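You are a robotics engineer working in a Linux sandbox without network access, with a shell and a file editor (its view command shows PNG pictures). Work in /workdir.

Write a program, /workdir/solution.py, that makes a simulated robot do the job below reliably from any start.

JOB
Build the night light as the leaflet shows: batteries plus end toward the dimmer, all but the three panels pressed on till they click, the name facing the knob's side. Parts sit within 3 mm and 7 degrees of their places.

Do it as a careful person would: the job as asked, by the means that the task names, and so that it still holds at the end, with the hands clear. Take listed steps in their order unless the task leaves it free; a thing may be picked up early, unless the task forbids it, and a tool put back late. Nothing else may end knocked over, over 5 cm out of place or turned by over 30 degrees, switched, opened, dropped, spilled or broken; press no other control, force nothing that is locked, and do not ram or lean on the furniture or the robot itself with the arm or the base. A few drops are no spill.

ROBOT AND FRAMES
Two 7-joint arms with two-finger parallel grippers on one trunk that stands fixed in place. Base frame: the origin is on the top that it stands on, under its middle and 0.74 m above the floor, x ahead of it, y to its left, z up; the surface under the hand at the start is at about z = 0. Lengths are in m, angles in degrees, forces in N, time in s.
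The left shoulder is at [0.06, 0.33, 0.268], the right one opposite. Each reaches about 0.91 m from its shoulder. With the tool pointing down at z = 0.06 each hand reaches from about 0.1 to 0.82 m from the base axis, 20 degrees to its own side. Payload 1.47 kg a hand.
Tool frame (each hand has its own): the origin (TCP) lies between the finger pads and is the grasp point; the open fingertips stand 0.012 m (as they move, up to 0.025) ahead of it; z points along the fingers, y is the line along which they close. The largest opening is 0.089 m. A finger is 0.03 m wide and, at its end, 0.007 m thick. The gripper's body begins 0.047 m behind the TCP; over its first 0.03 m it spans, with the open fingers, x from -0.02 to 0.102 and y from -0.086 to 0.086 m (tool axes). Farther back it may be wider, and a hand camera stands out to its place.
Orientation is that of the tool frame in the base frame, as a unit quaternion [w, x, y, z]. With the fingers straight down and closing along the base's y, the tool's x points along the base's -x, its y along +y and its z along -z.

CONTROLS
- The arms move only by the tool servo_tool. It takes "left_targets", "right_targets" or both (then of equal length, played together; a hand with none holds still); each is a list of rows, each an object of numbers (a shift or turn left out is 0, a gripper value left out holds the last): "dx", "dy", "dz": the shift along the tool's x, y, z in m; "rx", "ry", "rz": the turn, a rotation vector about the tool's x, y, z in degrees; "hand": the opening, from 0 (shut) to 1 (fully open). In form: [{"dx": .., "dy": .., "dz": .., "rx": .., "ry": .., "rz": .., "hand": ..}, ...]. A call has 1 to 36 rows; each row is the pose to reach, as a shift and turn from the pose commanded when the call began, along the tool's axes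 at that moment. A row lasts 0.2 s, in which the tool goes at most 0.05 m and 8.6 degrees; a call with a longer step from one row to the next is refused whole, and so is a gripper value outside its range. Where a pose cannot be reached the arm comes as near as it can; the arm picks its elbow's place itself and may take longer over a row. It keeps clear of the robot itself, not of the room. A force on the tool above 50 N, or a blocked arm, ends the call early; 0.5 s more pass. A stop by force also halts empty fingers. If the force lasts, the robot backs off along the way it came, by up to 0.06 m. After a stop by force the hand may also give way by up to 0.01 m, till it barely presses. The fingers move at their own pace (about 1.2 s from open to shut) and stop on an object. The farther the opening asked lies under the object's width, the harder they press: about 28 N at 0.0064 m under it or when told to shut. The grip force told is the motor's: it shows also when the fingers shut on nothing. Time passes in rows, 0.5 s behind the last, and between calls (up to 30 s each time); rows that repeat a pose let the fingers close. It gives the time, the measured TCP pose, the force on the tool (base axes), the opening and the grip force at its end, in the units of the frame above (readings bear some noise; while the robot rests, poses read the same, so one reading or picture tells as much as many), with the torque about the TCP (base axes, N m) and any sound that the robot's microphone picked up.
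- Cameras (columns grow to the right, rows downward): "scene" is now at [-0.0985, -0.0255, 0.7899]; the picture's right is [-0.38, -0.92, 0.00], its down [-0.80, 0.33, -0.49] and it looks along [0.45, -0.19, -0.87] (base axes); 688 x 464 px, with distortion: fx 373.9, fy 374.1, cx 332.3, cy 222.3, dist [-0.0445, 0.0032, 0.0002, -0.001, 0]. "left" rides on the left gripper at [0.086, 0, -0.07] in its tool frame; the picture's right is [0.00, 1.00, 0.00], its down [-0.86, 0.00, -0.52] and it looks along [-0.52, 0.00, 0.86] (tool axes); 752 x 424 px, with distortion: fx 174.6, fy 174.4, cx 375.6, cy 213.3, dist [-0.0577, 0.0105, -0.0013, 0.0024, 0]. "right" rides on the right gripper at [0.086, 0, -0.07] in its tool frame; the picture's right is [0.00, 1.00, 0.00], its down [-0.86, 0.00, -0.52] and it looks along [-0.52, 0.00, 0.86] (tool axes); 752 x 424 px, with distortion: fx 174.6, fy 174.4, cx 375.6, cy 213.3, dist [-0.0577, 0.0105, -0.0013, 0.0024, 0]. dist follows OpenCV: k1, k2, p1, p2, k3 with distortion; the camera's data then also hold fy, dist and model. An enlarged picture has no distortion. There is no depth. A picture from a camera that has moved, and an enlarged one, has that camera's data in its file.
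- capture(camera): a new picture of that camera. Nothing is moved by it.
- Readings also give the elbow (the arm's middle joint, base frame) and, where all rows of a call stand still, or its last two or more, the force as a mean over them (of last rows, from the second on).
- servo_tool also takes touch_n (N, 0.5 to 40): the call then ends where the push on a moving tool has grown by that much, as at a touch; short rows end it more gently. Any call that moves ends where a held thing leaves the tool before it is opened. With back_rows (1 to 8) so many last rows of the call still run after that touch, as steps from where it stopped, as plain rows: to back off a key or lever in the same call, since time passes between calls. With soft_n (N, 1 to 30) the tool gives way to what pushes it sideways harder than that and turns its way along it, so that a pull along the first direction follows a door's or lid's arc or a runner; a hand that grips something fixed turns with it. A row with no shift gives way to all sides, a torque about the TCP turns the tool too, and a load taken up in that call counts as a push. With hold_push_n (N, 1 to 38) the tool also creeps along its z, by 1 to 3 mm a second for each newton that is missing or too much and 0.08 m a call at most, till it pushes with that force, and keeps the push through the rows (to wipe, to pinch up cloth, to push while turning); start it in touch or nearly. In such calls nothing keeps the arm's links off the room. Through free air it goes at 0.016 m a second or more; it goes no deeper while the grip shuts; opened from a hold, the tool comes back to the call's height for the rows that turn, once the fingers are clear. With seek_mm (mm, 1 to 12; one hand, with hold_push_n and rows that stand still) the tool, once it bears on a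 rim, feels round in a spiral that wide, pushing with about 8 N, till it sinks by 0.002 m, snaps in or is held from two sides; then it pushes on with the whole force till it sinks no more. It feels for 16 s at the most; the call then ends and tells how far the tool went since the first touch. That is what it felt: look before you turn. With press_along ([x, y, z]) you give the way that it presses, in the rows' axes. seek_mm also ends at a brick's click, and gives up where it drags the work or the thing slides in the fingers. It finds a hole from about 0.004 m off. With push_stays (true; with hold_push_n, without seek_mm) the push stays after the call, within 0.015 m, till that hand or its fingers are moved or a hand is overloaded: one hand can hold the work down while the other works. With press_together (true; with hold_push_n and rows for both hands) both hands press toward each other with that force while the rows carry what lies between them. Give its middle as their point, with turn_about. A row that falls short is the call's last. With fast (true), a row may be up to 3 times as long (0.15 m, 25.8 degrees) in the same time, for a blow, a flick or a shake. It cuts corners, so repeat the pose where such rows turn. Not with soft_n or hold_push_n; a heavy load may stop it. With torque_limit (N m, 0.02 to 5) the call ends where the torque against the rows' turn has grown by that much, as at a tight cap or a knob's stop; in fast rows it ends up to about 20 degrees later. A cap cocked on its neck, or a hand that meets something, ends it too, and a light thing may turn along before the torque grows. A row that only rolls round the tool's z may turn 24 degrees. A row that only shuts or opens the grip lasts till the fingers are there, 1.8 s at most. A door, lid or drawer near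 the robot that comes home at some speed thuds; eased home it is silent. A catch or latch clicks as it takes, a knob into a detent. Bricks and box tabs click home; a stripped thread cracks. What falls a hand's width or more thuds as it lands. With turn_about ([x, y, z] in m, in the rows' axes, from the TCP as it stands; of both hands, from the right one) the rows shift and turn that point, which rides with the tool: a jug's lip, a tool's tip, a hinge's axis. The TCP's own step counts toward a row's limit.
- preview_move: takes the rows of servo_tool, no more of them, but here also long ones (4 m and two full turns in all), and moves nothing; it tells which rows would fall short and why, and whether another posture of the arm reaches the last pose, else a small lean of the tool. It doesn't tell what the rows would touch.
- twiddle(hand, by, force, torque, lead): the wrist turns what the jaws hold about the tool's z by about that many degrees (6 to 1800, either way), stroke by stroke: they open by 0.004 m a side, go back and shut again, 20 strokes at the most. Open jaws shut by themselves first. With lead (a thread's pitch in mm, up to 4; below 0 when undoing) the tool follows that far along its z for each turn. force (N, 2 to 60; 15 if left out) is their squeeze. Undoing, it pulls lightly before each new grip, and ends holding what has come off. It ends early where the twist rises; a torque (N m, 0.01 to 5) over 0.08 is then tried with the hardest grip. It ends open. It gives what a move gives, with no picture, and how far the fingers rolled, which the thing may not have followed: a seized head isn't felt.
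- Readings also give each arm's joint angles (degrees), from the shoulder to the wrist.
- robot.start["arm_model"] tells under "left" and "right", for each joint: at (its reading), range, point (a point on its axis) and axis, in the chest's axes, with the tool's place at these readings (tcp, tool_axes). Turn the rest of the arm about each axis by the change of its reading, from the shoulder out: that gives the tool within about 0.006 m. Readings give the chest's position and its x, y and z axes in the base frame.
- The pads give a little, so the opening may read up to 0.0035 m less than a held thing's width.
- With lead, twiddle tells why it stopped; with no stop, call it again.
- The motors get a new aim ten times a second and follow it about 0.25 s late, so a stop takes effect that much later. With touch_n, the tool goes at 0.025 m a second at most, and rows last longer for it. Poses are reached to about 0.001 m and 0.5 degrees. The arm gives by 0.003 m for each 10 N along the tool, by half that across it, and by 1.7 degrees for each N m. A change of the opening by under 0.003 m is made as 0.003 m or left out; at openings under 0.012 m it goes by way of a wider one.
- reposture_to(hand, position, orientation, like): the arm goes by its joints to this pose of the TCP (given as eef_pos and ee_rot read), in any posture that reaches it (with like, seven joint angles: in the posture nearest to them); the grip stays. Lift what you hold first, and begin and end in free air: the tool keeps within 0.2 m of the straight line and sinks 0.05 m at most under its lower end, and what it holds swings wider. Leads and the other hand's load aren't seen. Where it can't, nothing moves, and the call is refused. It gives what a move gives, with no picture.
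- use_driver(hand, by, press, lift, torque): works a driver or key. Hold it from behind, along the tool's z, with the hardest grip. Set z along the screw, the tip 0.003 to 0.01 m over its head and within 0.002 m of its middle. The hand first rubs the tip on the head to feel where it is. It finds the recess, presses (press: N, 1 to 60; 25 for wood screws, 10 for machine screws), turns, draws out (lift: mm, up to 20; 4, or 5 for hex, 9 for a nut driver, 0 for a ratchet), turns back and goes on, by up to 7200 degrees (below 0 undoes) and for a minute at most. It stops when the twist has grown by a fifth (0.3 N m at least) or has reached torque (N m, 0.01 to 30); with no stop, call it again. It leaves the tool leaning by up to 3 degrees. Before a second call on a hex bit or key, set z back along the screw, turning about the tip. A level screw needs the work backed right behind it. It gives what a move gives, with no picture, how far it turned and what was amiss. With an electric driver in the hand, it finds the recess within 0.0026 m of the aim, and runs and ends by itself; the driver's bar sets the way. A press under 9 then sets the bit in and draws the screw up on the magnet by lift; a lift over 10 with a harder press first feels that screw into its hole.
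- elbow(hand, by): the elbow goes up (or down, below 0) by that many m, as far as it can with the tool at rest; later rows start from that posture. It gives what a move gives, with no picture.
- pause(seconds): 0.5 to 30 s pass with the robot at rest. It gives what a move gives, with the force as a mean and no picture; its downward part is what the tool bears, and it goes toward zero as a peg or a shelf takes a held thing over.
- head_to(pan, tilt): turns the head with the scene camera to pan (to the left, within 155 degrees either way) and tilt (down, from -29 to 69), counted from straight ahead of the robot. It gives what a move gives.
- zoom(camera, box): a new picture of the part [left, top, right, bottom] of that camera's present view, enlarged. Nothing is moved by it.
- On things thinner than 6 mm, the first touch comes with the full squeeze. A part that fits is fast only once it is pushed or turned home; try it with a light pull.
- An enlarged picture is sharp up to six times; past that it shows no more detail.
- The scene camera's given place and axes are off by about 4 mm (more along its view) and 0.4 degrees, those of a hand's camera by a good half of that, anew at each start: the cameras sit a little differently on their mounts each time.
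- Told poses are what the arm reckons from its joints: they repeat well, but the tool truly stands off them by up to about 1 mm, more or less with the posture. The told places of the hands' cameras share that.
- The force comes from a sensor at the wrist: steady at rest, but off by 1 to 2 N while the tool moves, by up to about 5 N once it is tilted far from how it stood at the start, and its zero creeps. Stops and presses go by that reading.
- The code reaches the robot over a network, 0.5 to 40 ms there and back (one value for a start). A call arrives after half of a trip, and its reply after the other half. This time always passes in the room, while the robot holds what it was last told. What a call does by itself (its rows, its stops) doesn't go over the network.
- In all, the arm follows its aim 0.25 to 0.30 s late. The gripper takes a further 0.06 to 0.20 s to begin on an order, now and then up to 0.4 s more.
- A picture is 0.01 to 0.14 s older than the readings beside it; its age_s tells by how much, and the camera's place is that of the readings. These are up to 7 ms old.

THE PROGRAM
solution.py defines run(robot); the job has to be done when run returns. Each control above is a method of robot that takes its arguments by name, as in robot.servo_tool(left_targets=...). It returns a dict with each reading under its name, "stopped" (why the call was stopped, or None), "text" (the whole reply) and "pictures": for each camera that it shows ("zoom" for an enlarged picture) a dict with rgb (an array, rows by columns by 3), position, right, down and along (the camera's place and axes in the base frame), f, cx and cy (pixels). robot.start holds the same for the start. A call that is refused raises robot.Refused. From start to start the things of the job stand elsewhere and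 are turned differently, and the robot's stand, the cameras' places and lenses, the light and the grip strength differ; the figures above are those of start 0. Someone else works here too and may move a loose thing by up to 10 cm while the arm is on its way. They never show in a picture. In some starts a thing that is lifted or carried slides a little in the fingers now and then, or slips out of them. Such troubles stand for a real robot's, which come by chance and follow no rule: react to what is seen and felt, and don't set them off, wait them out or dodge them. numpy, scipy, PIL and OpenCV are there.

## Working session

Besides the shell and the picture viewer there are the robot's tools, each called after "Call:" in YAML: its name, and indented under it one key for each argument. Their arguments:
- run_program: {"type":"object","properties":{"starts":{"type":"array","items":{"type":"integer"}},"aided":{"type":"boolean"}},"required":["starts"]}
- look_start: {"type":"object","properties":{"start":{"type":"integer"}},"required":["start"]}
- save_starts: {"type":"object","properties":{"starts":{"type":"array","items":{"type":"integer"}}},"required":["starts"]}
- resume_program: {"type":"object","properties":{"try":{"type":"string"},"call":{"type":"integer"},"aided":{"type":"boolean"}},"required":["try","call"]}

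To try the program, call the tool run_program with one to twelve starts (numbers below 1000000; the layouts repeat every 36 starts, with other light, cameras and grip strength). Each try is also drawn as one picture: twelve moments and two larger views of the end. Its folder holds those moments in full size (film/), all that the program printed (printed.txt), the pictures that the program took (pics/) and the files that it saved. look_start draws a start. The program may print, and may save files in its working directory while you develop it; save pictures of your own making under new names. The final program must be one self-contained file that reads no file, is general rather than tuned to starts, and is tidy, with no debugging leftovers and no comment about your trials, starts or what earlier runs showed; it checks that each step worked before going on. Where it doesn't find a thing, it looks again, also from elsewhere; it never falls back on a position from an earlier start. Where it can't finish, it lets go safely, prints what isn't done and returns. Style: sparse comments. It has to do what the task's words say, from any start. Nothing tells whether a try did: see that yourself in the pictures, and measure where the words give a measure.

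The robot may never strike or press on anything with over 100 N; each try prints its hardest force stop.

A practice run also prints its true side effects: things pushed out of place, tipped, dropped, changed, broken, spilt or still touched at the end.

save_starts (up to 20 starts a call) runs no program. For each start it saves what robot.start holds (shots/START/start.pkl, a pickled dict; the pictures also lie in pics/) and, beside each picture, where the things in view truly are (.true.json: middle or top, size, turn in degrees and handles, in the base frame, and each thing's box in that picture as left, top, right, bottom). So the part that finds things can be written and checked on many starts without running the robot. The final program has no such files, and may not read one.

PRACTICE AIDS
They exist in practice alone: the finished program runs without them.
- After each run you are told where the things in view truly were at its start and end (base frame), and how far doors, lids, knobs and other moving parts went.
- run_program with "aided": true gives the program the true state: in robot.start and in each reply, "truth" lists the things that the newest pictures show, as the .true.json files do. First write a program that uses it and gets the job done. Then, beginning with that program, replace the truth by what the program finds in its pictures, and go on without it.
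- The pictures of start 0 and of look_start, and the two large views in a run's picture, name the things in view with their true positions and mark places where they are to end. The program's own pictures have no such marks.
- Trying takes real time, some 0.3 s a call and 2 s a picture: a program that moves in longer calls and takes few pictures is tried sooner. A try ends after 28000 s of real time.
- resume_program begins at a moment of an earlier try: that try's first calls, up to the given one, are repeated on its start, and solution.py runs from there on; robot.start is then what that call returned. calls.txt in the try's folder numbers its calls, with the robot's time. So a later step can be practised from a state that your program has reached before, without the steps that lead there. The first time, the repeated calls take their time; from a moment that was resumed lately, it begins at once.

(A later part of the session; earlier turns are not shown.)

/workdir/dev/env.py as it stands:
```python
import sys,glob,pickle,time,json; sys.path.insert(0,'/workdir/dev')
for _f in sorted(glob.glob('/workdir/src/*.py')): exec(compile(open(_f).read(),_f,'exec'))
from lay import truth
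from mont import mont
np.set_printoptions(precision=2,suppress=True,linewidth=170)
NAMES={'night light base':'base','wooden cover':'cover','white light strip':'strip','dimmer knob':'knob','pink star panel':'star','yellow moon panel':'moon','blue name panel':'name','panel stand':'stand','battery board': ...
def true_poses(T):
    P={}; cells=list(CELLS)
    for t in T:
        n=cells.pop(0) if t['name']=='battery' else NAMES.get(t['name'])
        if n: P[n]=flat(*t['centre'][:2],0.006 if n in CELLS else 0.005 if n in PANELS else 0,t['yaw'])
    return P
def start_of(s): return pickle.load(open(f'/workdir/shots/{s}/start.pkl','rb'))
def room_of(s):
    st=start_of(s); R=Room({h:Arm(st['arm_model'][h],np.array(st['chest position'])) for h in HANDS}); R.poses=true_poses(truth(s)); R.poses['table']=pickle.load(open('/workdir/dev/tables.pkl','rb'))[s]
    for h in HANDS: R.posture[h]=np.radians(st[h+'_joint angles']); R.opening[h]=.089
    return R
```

```bash
cd /workdir; ls; wc -l src/*.py
```

```text
dev
exp
pics
runs
shots
solution.py
src
start0
    84 src/a_geom.py
   283 src/b_solids.py
   121 src/c_arms.py
   179 src/d_parts.py
   286 src/e_room.py
   107 src/f_body.py
   158 src/g_search.py
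    83 src/h_eyes.py
   216 src/i_plans.py
   333 src/j_finder.py
   445 src/k_job.py
  2295 total
```

```bash
cd /workdir; cat src/k_job.py
```

```text
# ---------------------------------------------------------------- the job

GIVE = 0.5 * MM
# Where a hand may look from: x, y toward its own side, and the way that its camera faces.
VANTAGES = ((0.3, 0.56, 180), (0.3, 0.08, 180), (0.3, 0.4, 0), (0.28, 0.05, 0), (0.36, 0.3, 180))


def nudges(crosswise):
    """In mm along and across the base: where a part is tried in turn, spread out along the base or else across it."""
    spots = itertools.product(1.2 * np.arange(-4, 5), 0.8 * np.arange(-6, 7))
    return sorted(spots, key=lambda xy: 2.5 * abs(xy[0]) + abs(xy[1]) if crosswise else abs(xy[0]) + 1.2 * xy[1] ** 2)


class Job:
    def __init__(self, robot):
        self.body = Body(robot)
        self.room, self.eyes = self.body.room, Eyes(self.body)
        self.finder, self.planner = Finder(self.eyes), Planner(self.room)
        self.hand = self.column = self.grasp = self.origin = None
        self.clicks = self.tries = self.misses = 0

    # ---- getting about

    def park(self, hand, *also):
        balls = np.vstack([self.room.standing(other(hand)), *also])
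        self.body.travel(hand, self.room.rest_for(hand, balls)[0])

    def go(self, column):
        """Takes a hand to the top of its column, with the other arm out of the way."""
        hand, partner = column.hand, other(column.hand)
        if not self.room.load[hand]:
            self.body.grip(hand, min(column.opening, self.room.opening[hand]))
        rest, gap = self.room.rest_for(partner, np.vstack([column.balls, self.room.standing(hand)]))
        if gap < LEAST_ROOM or self.room.way(partner, rest) is None:
            rest = self.room.rest_for(partner, column.balls)[0]
            self.park(hand, self.room.swept(partner, rest, self.room.opening[partner], self.room.load[partner]))
        self.body.travel(partner, rest)
        self.body.travel(hand, column.posture)
        self.column = column

    def guarded(self, hand, target):
        if self.body.slide(hand, target, touch=7):
            raise Trouble(f"the {hand} hand met something")

    def step_aside(self, hand, name, reaches=(0.085, 0.06), low=0.0):
        """Moves sideways for a better view of a thing, where the hand can also go lower; returns the step and that depth."""
        tool, points = self.body.tool[hand], apply(self.room.poses[name], balls_round(name)[:, :3])
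        options = [(self.eyes.sight(hand, tool, points) / 2 - 0.2, np.zeros(3), 0.0)]
        for depth, reach, yaw in itertools.product({low, low / 2, 0.0}, reaches, range(0, 360, 45)):
            step = reach * turn("z", yaw) @ unit(tool[:3, 1] * (1, 1, 0))
            stops = [frame(step) @ tool, frame(step - depth * UP) @ tool]
            sight, gap = min(self.eyes.sight(hand, stop, points) for stop in stops), self.room.straight(hand, *stops)
            cost = 0.2 * np.sin(np.radians(yaw)) ** 2 + 3 * abs(reach - reaches[0]) + 3 * (low - depth)
            options.append(gap > LEAST_ROOM and (min(sight, 0.7) + 2 * min(gap, ENOUGH_ROOM) - cost, step, depth))
        _, step, depth = best_of(options)
        if step.any():
            self.guarded(hand, frame(step) @ tool)
        return step, depth

    def rise(self, hand):
        """Straight up to the travel height, and clear of what stands near."""
        balls = self.room.standing(hand)[len(self.room.arms[hand].ball_link):]
        height = self.room.travel_height(self.body.tool[hand][:3, 3]) - np.min(balls[:, 2] - balls[:, 3])
        if height > 0.008:
            self.body.nudge(hand, height * UP)

    def bear_down(self, hand, aim, force, depth, till_click=False):
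        """Lowers the tool in steps, by depth at most, till it pushes with force, and eases off again.
        Returns how far over aim it got, or None if it met nothing."""
        start, zero, clicks = self.body.tool[hand][2, 3], self.body.force[hand], self.body.clicks
        # The arm gives askew, so a straight push has to be aimed a little toward its shoulder.
        inward = unit((self.room.arms[hand].shoulder - self.body.tool[hand][:3, 3]) * (1, 1, 0))
        foot = self.room.load[hand][1][:, 3] if self.room.load[hand] else (0, 0, 0, 1)
        strain, felt = np.zeros(3), np.zeros(3)
        for _ in range(50):
            if felt[2] < 2:
                step, strain = -2.2 * MM * UP, np.zeros(3)
            else:
                step = min(force + 1.5 - felt[2], 7) * GIVE * (0.4 * inward - UP)
            if np.linalg.norm(felt) < 1.3:
                step[:2] += 0.7 * (aim - self.body.tool[hand])[:2] @ foot
            elif np.linalg.norm(felt[:2]) > 1.2:
                step[:2] += GIVE / 2 * felt[:2]
            self.body.nudge(hand, step)
            strain, felt = strain + step, self.body.force[hand] - zero
            log('     down', np.round((self.body.tool[hand] - aim)[:3, 3] @ levelled(aim, 0)[:3, :3] * 1e3, 1), np.round(felt @ levelled(aim, 0)[:3, :3], 1), self.body.clicks, level=1.5)
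            if felt[2] >= force or start - self.body.tool[hand][2, 3] > depth or till_click and self.body.clicks > clicks:
                break
        height = self.body.tool[hand][2, 3] - aim[2, 3]
        log('   rests at', round(height * 1e3, 1), round(felt[2], 1))
        if felt[2] > 2:
            self.body.nudge(hand, -strain * min(1, felt[2] * GIVE / -strain[2]), step=0.006)
        return height if felt[2] > 2 else None

    # ---- finding

    def survey(self):
        views = [self.eyes.view(camera, picture) for camera, picture in self.eyes.lens.items()]
        self.room.poses["table"] = find_table(views)
        self.room.poses["leaflet"] = candidates(views, "leaflet", (0.25, 0.85, -0.6, 0.6), yaws=range(-150, -25, 2))[0][1]
        self.finder.missing.update(THINGS)

    def search(self, needed):
        """Looks for what is missing with the scene camera, then with the hands' cameras."""
        free = [hand for hand in HANDS if not self.room.load[hand]]
        for hand in HANDS:
            self.park(hand)
        for hand in free:
            self.body.grip(hand, FULL_OPENING)
            if hand not in self.eyes.calibrated:
                self.eyes.calibrate(hand)
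        self.finder.take_stock(self.eyes.overview())
        for (x, y, yaw), hand in itertools.product(VANTAGES, reversed(free)):
            if not self.finder.missing & {"base", *ORDER}:
                break
            tool = pointing_down((x, y * np.sign(self.room.arms[hand].shoulder[1]), 0.27), yaw)
            column = self.room.column(hand, tool, 0, FULL_OPENING)
            if column:
                self.go(column)
                ground = apply(tool, list(itertools.product((-0.25, 0.12), (-0.25, 0.25), [0.27])))
                self.finder.take_stock([self.eyes.zoom_on(hand, ground)])
        for name in self.finder.missing & {*ORDER}:
            self.finder.lose(name)
        if self.finder.missing & needed:
            raise Trouble(f"the {min(self.finder.missing & needed)} is not found")

    def look_round(self, middle, reach, height):
        """Views of a place from up to three sides."""
        views = []
        for side in (0, 120, 240):
            hands = sorted(HANDS, key=lambda hand: hand != (self.column and self.column.hand))
            tools = [pointing_down(middle + turn("z", yaw) @ (-back, 0, height), yaw)
                     for back in (0.05, 0.14) for yaw in (side, side + 35, side - 35)]
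            columns = (self.room.column(hand, tool, 0, FULL_OPENING) for hand in hands for tool in tools)
            column = next(filter(None, columns), None)
            if column:
                self.go(column)
                self.body.grip(column.hand, FULL_OPENING)
                views.append(self.eyes.zoom_on(column.hand, middle + np.vstack([np.eye(3), -np.eye(3)]) * (reach, reach, 0.06)))
        return views

    def examine(self, name):
        """Finds out how an upset part lies. A panel may turn out to be in its slot."""
        middle = middle_of(name, self.room.poses[name])
        height = max(self.room.travel_height(middle) + 0.025, 0.21 if name in PLAIN else 0.17)
        views = self.look_round(middle * (1, 1, 0) + 0.02 * UP, 0.1 + BULK[name][0][1].max(), height)
        if not views:
            self.finder.miss(name)
        self.finder.make_out(views, name)
        if name in PANELS and name not in self.finder.upset:
            seats = [self.room.seat(name) @ flat(0, 0, 0, yaw) for yaw in (0, 180)[:1 + (name != "name")]]
            if any(np.all(np.less(gap_between(seat, self.room.poses[name]), (2 * MM, 4))) for seat in seats):
                self.room.built.append(name)
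                self.room.done.append(name)

    # ---- handling

    def holds(self):
        return max(self.grasp.width - 4 * MM, 1.5 * MM) < self.room.opening[self.hand] < self.grasp.width + 2.5 * MM

    def held(self):
        """The grasp as it is now."""
        return self.grasp._replace(pose=inv(self.room.load[self.hand][1]))

    def shove(self, name):
        """Drags a part that can't be taken into the open, under the shut fingertips."""
        pose = self.room.poses[name]
        way = not holder_of(name, pose) and not self.room.is_seated(name, pose) and self.planner.to_shove(name)
        if not way:
            raise Trouble(f"no hand can take the {name}")
        column, aim, step = way
        log('plan', name, 'shove', 0, step, round(lean_of(aim)))
        self.go(column)
        self.body.grip(column.hand, 0)
        self.finder.upset.add(name)
        self.guarded(column.hand, raised(aim, 0.016))
        self.bear_down(column.hand, aim, 2, 0.024)
        self.body.nudge(column.hand, -4 * GIVE * UP)
        self.body.nudge(column.hand, step, step=0.005, touch=12)
        self.room.poses[name] = frame(step) @ pose
        self.rise(column.hand)

    def pick(self, name):
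        plan = self.misses < 3 and self.planner.to_fetch(name)
        if not plan and any(self.room.barred.values()):
            self.room.unbar()
            plan = self.misses < 3 and self.planner.to_fetch(name)
        if not plan:
            self.misses = 0
            return self.shove(name)
        hand, grasp, poses = plan.column.hand, plan.grasp, self.room.poses
        log('plan', name, hand, round(plan.merit * 1e3, 1), grasp.pose[:3, 3] * 1e3, round(lean_of(grasp.pose)))
        self.hand, self.grasp, self.misses = hand, grasp, self.misses + 1
        self.go(plan.column)
        if hand not in self.eyes.calibrated:
            self.body.grip(hand, FULL_OPENING)
            self.eyes.calibrate(hand)
        self.body.grip(hand, grasp.entry)
        if name in GAUGED or not stands(name, poses[name]):
            self.step_aside(hand, name)
        views = [self.finder.spot(hand, name)]
        pose = self.room.poses[name]
        self.guarded(hand, raised(pose @ grasp.pose, self.room.climb(name, pose)))
        tips = np.min(apply(pose @ grasp.pose, finger_balls(grasp.entry)[:, :3])[:, 2]) - 0.004
        self.guarded(hand, raised(pose @ grasp.pose, corners_of(name, pose)[:, 2].max() + 0.018 - tips))
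        views.append(self.eyes.zoom_on(hand, corners_of(name, pose, 0.008)))
        self.finder.measure_lying(views, name)
        report('near', self, name)
        pose = self.room.poses[name]
        for back in (0.012 + 0.035 * abs((pose @ grasp.pose)[2, 1]), 0.003):
            self.guarded(hand, pose @ grasp.pose @ frame((0, 0, -back)))
        # The corner of a slanted finger may just reach the table.
        if self.body.slide(hand, pose @ grasp.pose, touch=7):
            self.body.nudge(hand, 1.5 * MM * UP)
        self.body.grip(hand, 0)
        log('   grip', self.room.opening[hand])
        if not self.holds():
            self.body.grip(hand, grasp.entry)
            raise Trouble(f"the fingers missed the {name}")
        slack = untwist(inv(self.body.tool[hand]) @ pose @ grasp.pose) * (1, 0, 1, 0, 1, 0)
        self.room.load[hand] = name, twist(slack) @ inv(grasp.pose)
        self.origin, self.tries, self.misses = self.room.poses.pop(name), 0, 0
        self.body.nudge(hand, 0.016 * UP, step=0.008)
        self.rise(hand)

    def let_go(self, pose):
        hand = self.hand
        self.room.poses[self.room.load[hand][0]], self.room.load[hand] = pose, None
        self.body.grip(hand, self.grasp.release)
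        self.body.shift(hand, frame((0, 0, -0.012)), step=0.006)

    def to_put(self, place):
        return self.planner.to_put(self.room.load[self.hand][0], self.hand, self.held(), place)

    def set_down(self, places):
        """Sets the part on the first of places that it can be brought to."""
        name, hand = self.room.load[self.hand][0], self.hand
        place = next(filter(self.to_put, places), None)
        if place is None:
            self.room.unbar()
            raise Trouble(f"the {name} can be set down nowhere")
        put = self.to_put(place)
        log('set down', name, stage_of(name, place), place[:3, 3].round(3))
        target = place @ put.twin @ self.held().pose
        self.go(put.column)
        self.guarded(hand, raised(target, 0.016))
        self.bear_down(hand, target, 3, 0.024)
        self.let_go(settled(name, place @ put.twin))
        self.rise(hand)

    def look_close(self, name):
        hand, anchor, seat = self.hand, self.room.anchor, self.room.seat(name)
        points = np.vstack([corners_of(anchor, self.room.poses[anchor], 0.004),
                            corners_of(name, self.body.tool[hand] @ self.room.load[hand][1], 0.004)])
        reach = 0.1 if name in ("cover", "strip") else 0.055
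        view = self.eyes.zoom_on(hand, apply(seat, np.clip(apply(inv(seat), points), (-reach, -1, -1), (reach, 1, 1))))
        self.finder.measure_load(hand, view)
        self.finder.measure_anchor(view, 1.5, 0.3)
        report('close', self, anchor)

    def gauge(self, name, target):
        """Feels how low the part hangs in the fingers by setting it on the cover beside its seat."""
        hand, seat = self.hand, self.room.seat(name)
        spots = [(-30, 0, -1), (0, 24, -1), (19, 0, -1)] if name == "knob" else [(0, 8, 12), (0, -8, 12)]
        aim = max((frame(seat[:3, :3] @ spot * MM) @ target for spot in spots), key=lambda aim: min(self.room.gap_at(hand, aim), 0.008))
        self.guarded(hand, raised(aim, 0.018))
        lower = self.bear_down(hand, aim, 2.5, 0.024)
        if lower is None:
            raise Trouble(f"the {name} has not met the cover")
        tool = self.body.tool[hand]
        self.room.load[hand] = name, inv(tool) @ raised(tool @ self.room.load[hand][1], -lower)
        self.body.nudge(hand, 0.014 * UP)

    def insert(self, name, target, over):
        """Lowers the part from so far over its seat, trying round about where it meets a rim. True if it went in."""
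        hand, part, seat, self.clicks = self.hand, HANDLING[name], self.room.seat(name), self.body.clicks
        # A hand that slants across the base sees badly how far off things are in that direction.
        crosswise = abs(target[:3, 2] @ seat[:3, 1]) > 0.45
        for nudge in nudges(crosswise)[:35 if name in PANELS and (crosswise or self.tries > 1) else 11]:
            aim = frame(seat[:3, :2] @ nudge * MM) @ target
            self.guarded(hand, raised(aim, over))
            height = self.bear_down(hand, aim, 6, over + 0.004)
            if height is None:
                break
            if height < part.rests * MM or self.body.clicks > self.clicks:
                return True
            over = max(height, part.meets * MM) + 0.005
            self.body.nudge(hand, (over + 0.003 - height) * UP)
        return False

    def place(self, name):
        """One try at bringing the held part into its seat."""
        hand, part = self.hand, HANDLING[name]
        if self.grasp.final:
            self.finder.measure_load(hand)
        put = self.to_put(self.room.seat(name))
        if not put or self.tries >= 2 and name not in PANELS:
            return self.set_down(self.planner.stopovers(name, self.origin, self.to_put))

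        def target(height=0.0):
            return raised(self.room.seat(name) @ put.twin @ self.held().pose, height)

        self.go(put.column)
        step, near = np.zeros(3), (part.meets + 24) * MM
        if name == "cover":
            step, depth = self.step_aside(hand, "base", (0.105, 0.085, 0.13), TRAVEL_HEIGHT - 0.064)
            near = self.room.climb(name, self.room.seat(name)) - depth
        self.finder.measure_anchor(self.finder.spot(hand, self.room.anchor), 2, 1)
        self.tries += 1
        self.guarded(hand, frame(step) @ target(near))
        self.look_close(name)
        if not self.holds():
            raise Trouble(f"the {name} has left the fingers")
        if name in GAUGED:
            self.gauge(name, target())
        over = near if name == "cover" else (part.meets + 11) * MM
        if not self.insert(name, target(), over):
            raise Trouble(f"the {name} has not gone in")
        self.let_go(self.room.seat(name) @ put.twin)
        if name != "name" or put.twin[1, 1] > 0:
            self.room.built.append(name)
        self.tries = 0
        self.rise(hand)

    def press(self, name):
        """Presses the part home with the shut fingertips."""
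        plan, rests = self.planner.to_press(name), HANDLING[name].rests * MM
        if not plan:
            raise Trouble(f"no hand reaches the {name} to press it")
        hand = plan.column.hand
        self.go(plan.column)
        self.finder.confirm(hand, [name])
        self.body.grip(hand, 0)
        aim = self.room.seat(name) @ plan.grasp.pose
        for height in (0.012, 0.003):
            self.guarded(hand, raised(aim, rests + height))
        height = self.bear_down(hand, aim, 46, rests + 0.0065, till_click=True)
        self.body.nudge(hand, 0.01 * UP)
        self.rise(hand)
        self.tries += 1
        if self.body.clicks == self.clicks:
            if self.tries < 2:
                raise Trouble(f"the {name} has not clicked")
            if height is None or height > 2 * MM:
                self.finder.take_back(name)
                raise Trouble(f"the {name} sits askew")
            print(f"The {name} is pressed fully down, but no click was heard.")

    def advance(self, name):
        """Takes the next step with this part."""
        needed = {self.room.anchor, name}
        if self.finder.missing & needed:
            self.search(needed)
        elif any(self.room.load.values()):
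            self.place(name)
        elif name in self.finder.upset:
            self.examine(name)
        elif name not in self.room.built:
            self.pick(name)
        else:
            if name in PANELS:
                self.step_aside(self.hand, name)
                self.finder.confirm(self.hand, [part for part in self.room.built if part in PANELS])
            elif self.body.clicks == self.clicks:
                self.press(name)
            self.room.done.append(name)

    def recover(self):
        """Takes the hands up. A load that is gone is first looked for under the place where it left the fingers."""
        self.body.call("pause", seconds=1.5)
        if any(self.room.load.values()) and not self.holds():
            (name, load), self.room.load[self.hand] = self.room.load[self.hand], None
            self.room.poses[name] = levelled(frame(middle_of(name, self.body.tool[self.hand] @ load)), 0)
            self.finder.upset.add(name)
        for hand in HANDS:
            with contextlib.suppress(Trouble):
                self.rise(hand)

    def give_up(self):
        """Sets down what is held: on a free place, else where it came from, else where the hand is."""
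        for _ in range(3):
            if not any(self.room.load.values()):
                return
            name, load = self.room.load[self.hand]
            try:
                places = [self.planner.free_places(name, stage) for stage in (0, stage_of(name, self.origin))]
                self.set_down(itertools.chain(*places, [self.origin]))
            except Trouble:
                self.recover()
        if any(self.room.load.values()):
            self.body.nudge(self.hand, -self.body.tool[self.hand][2, 3] * UP, step=0.005, touch=4)
            self.let_go(self.body.tool[self.hand] @ load)
            self.rise(self.hand)

    def rethink(self, name):
        """Has the last posture avoided and, with empty hands, the work looked for afresh."""
        if not any(self.room.load.values()):
            self.finder.missing.update({name} & set(self.room.poses) - set(self.room.built), [self.room.anchor])
        if self.column:
            self.room.barred[self.column.hand].append(self.column.posture)

    def fit_in(self, name):
        troubles, self.misses = [], 0
        self.room.unbar()
        for _ in range(60):
            empty = not any(self.room.load.values())
            try:
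                self.advance(name)
                if name in self.room.done:
                    return True
                if empty and any(self.room.load.values()):
                    troubles = []
            except (Trouble, ArithmeticError, LookupError, ValueError, cv2.error) as trouble:
                troubles.append(str(trouble))
                print(f"Trouble: {trouble}.")
                self.recover()
                if troubles.count(str(trouble)) >= 5:
                    break
                if troubles.count(str(trouble)) >= 2:
                    self.rethink(name)
        self.give_up()
        return False

    def build(self):
        self.survey()
        for name in ORDER + 2 * PANELS:
            fitted = name in self.room.done or self.fit_in(name)
            if not fitted and name not in PANELS and not self.fit_in(name):
                return


def run(robot):
    job = Job(robot)
    try:
        job.build()
    finally:
        with contextlib.suppress(Trouble):
            job.give_up()
        for hand in HANDS * 2:
            with contextlib.suppress(Trouble):
                job.park(hand)
        undone = [name for name in ORDER if name not in job.room.done]
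        print(f"Not done: {', '.join(undone)}." if undone else "The night light is built.")
```

```bash
cd /workdir; export OMP_NUM_THREADS=1; python3 dev/build.py exp/dbg.py exp/quiet.py; cat dev/build.py; head -40 dev/mock.py; cat exp/quiet.py; cat exp/dbg.py
```

```text
import sys,glob
files=sorted(glob.glob('/workdir/src/*.py'))+sys.argv[1:]
open('/workdir/solution.py','w').write(''.join(open(f).read() for f in files))
from env import *
import env, traceback
from multiprocessing import Pool
OUT=[]
def log(*a,level=1):
    if a[0]=='plan': OUT.append(f'{a[1][:2]}:{a[2][0].replace("s","SHOVE")}{a[3]:.0f}'+(f'/t{a[5]}' if a[5] else ''))
    if a[0]=='set down': OUT.append(f'down{a[2]}')
env.log=log; env.report=lambda *a:None; env.print=lambda s:OUT.append('<'+s.replace('Trying again: ','')+'>')
class Rob:
    class Refused(Exception): pass
    def __init__(s,n): s.start=start_of(n)
def mock(s,fall=None):
    job=Job(Rob(s)); B,R,F=job.body,job.room,job.finder; T=true_poses(truth(s)); T['table']=pickle.load(open('/workdir/dev/tables.pkl','rb'))[s]
    st=dict(calls=0,gap=1,fall=fall)
    def setq(h,q): R.posture[h]=q; B.tool[h]=R.arms[h].tool_at(q)[0]
    for h in HANDS: setq(h,R.posture[h])
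    def call(control,**k):
        st['calls']+=1; rep=dict(text='',stopped=None)
        if control=='reposture_to':
            h=k['hand']; q=np.radians(k['like']); g=R.clearance(h,np.linspace(R.posture[h],q,8),R.opening[h],R.load[h]).min(); st['gap']=min(st['gap'],g); setq(h,q)
            if R.load[h] and st['fall'] and R.load[h][0]==st['fall'][0]:
                T[st['fall'][0]]=st['fall'][1]; st['fall']=None; R.opening[h]=0; rep['stopped']='left the tool'
        if control=='servo_tool':
            h='left' if 'left_targets' in k else 'right'; T0=B.tool[h]
            for r in k[h+'_targets']:
                if 'hand' in r:
                    R.opening[h]=r['hand']*.089 if r['hand'] or not st.get('pick') or 'shove' in [f.name for f in traceback.extract_stack()] else job.grasp.width; continue
                v=np.array([r[x] for x in ROW_KEYS]); v[3:]=np.radians(v[3:]); q=R.posture_near(h,T0@twist(v),R.posture[h])
                if q is None: rep['text']='out of reach'; break
                setq(h,q); g=R.clearance(h,q[None],R.opening[h],None,touching=list(R.poses))[0]; st['gap']=min(st['gap'],g)
        return rep
    B.call=call
    def survey():
        R.poses.update({n:T[n] for n in ('table','leaflet')}); F.missing.update(THINGS)
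    def take_stock(v):
        for n in F.missing&set(T): R.poses[n]=T[n]; F.missing.remove(n)
    def bear_down(h,aim,force,depth,till_click=False):
        B.slide(h,aim); B.clicks+=till_click; return 0.0
    F.make_out=lambda v,n:F.upset.discard(n)
    job.survey=survey; F.take_stock=take_stock; job.bear_down=bear_down
_print = lambda *a, _p=_print, **k: _p(*a, **k) if k or not str(a[0]).startswith('Trouble') else None


import pickle, time
np.set_printoptions(precision=2, suppress=True, linewidth=170)
LEVEL = 2
LOG = open('log.txt', 'w'); _print = print
def print(*a):
    _print(*a); log('PRINT', *a)
NAMES={'night light base':'base','wooden cover':'cover','white light strip':'strip','dimmer knob':'knob','pink star panel':'star','yellow moon panel':'moon','blue name panel':'name','panel stand':'stand','battery board':'board','leaflet':'leaflet'}
DBG = dict(calls=0, truth={}, pics=0, t=0)
def log(*a, level=1):
    if level <= LEVEL: _print(f"[{DBG['calls']}/{DBG['pics']}]", *a, flush=True, file=LOG)
_call = Body.call
def call(self, control, **kw):
    DBG['calls'] += 1
    try: r = _call(self, control, **kw)
    except Trouble as t:
        log('REFUSED', control, kw.get('hand'), np.round(kw.get('like', 0)), {h: np.degrees(q).round() for h, q in self.room.posture.items()}, t); raise
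    if r.get('heard'): log('HEARD', r['heard'])
    if r.get('stopped'): log('STOPPED', control, r['stopped'][:75], {h: self.tool[h][:3, 3].round(3) for h in HANDS if self.room.load[h]}, level=1)
    if control in ('zoom', 'capture'):
        DBG['pics'] += 1
        if 'truth' in r: DBG['truth'] = r['truth']
    return r
Body.call = call
_view = Eyes.view
def view(self, camera, picture, fingers=False):
    v = _view(self, camera, picture, fingers)
    pickle.dump(dict(jpg=cv2.imencode('.png', np.uint8(v.rgb))[1], pose=v.pose, focal=v.focal, centre=v.centre, clear=np.packbits(v.clear > .5), camera=camera, tool=dict(self.body.tool), poses=dict(self.room.poses), load=dict(self.room.load), built=list(self.room.built), done=list(self.room.done), opening=dict(self.room.opening), posture=dict(self.room.posture), truth=DBG['truth']), open(f"v{DBG['pics']}.pkl", 'wb'))
    return v
Eyes.view = view
_advance = Job.advance
def advance(self, name):
    try: _advance(self, name)
    except Trouble: raise
    except Exception:
        import traceback; log('PRINT EXC', traceback.format_exc()[-700:]); raise
Job.advance = advance
HALF = {'base': 0, 'cover': 18, 'strip': 6.8, 'knob': 8.5, 'star': 41, 'moon': 41, 'name': 55, **dict.fromkeys(CELLS, 7), 'stand': 8.5, 'board': 4.5}
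def report(tag, who, name, hand=None):
    room, body = who.room, who.body
    pose = body.tool[hand] @ room.load[hand][1] if hand else room.poses[name]
    T = [t for t in DBG['truth'] if NAMES.get(t['name'], CELLS[0] if t['name'] == 'battery' else None) == (CELLS[0] if name in CELLS else name)]
    line = f'  {tag} {name} {np.round(pose[:3, 3] * 1e3, 1)} {yaw_of(pose):.1f}'
    if T and tag not in ('aimed', 'released'):
        mid = apply(pose, [0, 0, HALF[name] * MM]); t = min(T, key=lambda t: np.linalg.norm(t['centre'] - mid))
        line += f" err {np.round((mid - t['centre']) @ levelled(pose, 0)[:3, :3] * 1e3, 1)[:2 if name == 'base' else 3]} {wrap(yaw_of(pose) - t['yaw']):.1f} tilt {t.get('tilt')}"
    log(line, level=1 if T or tag == 'stock' else 2)
_reposture = Body.reposture
def reposture(self, hand, q, halvings=2):
    q0 = self.room.posture[hand]
    try: _reposture(self, hand, q, halvings)
    except Trouble as t:
        if 'another' in str(t) and halvings == 2: log('   OTHER', hand, np.degrees(q0).round(), np.degrees(q).round(), np.degrees(self.room.posture[hand]).round(), self.tool[hand][:3, 3])
        raise
Body.reposture = reposture
```

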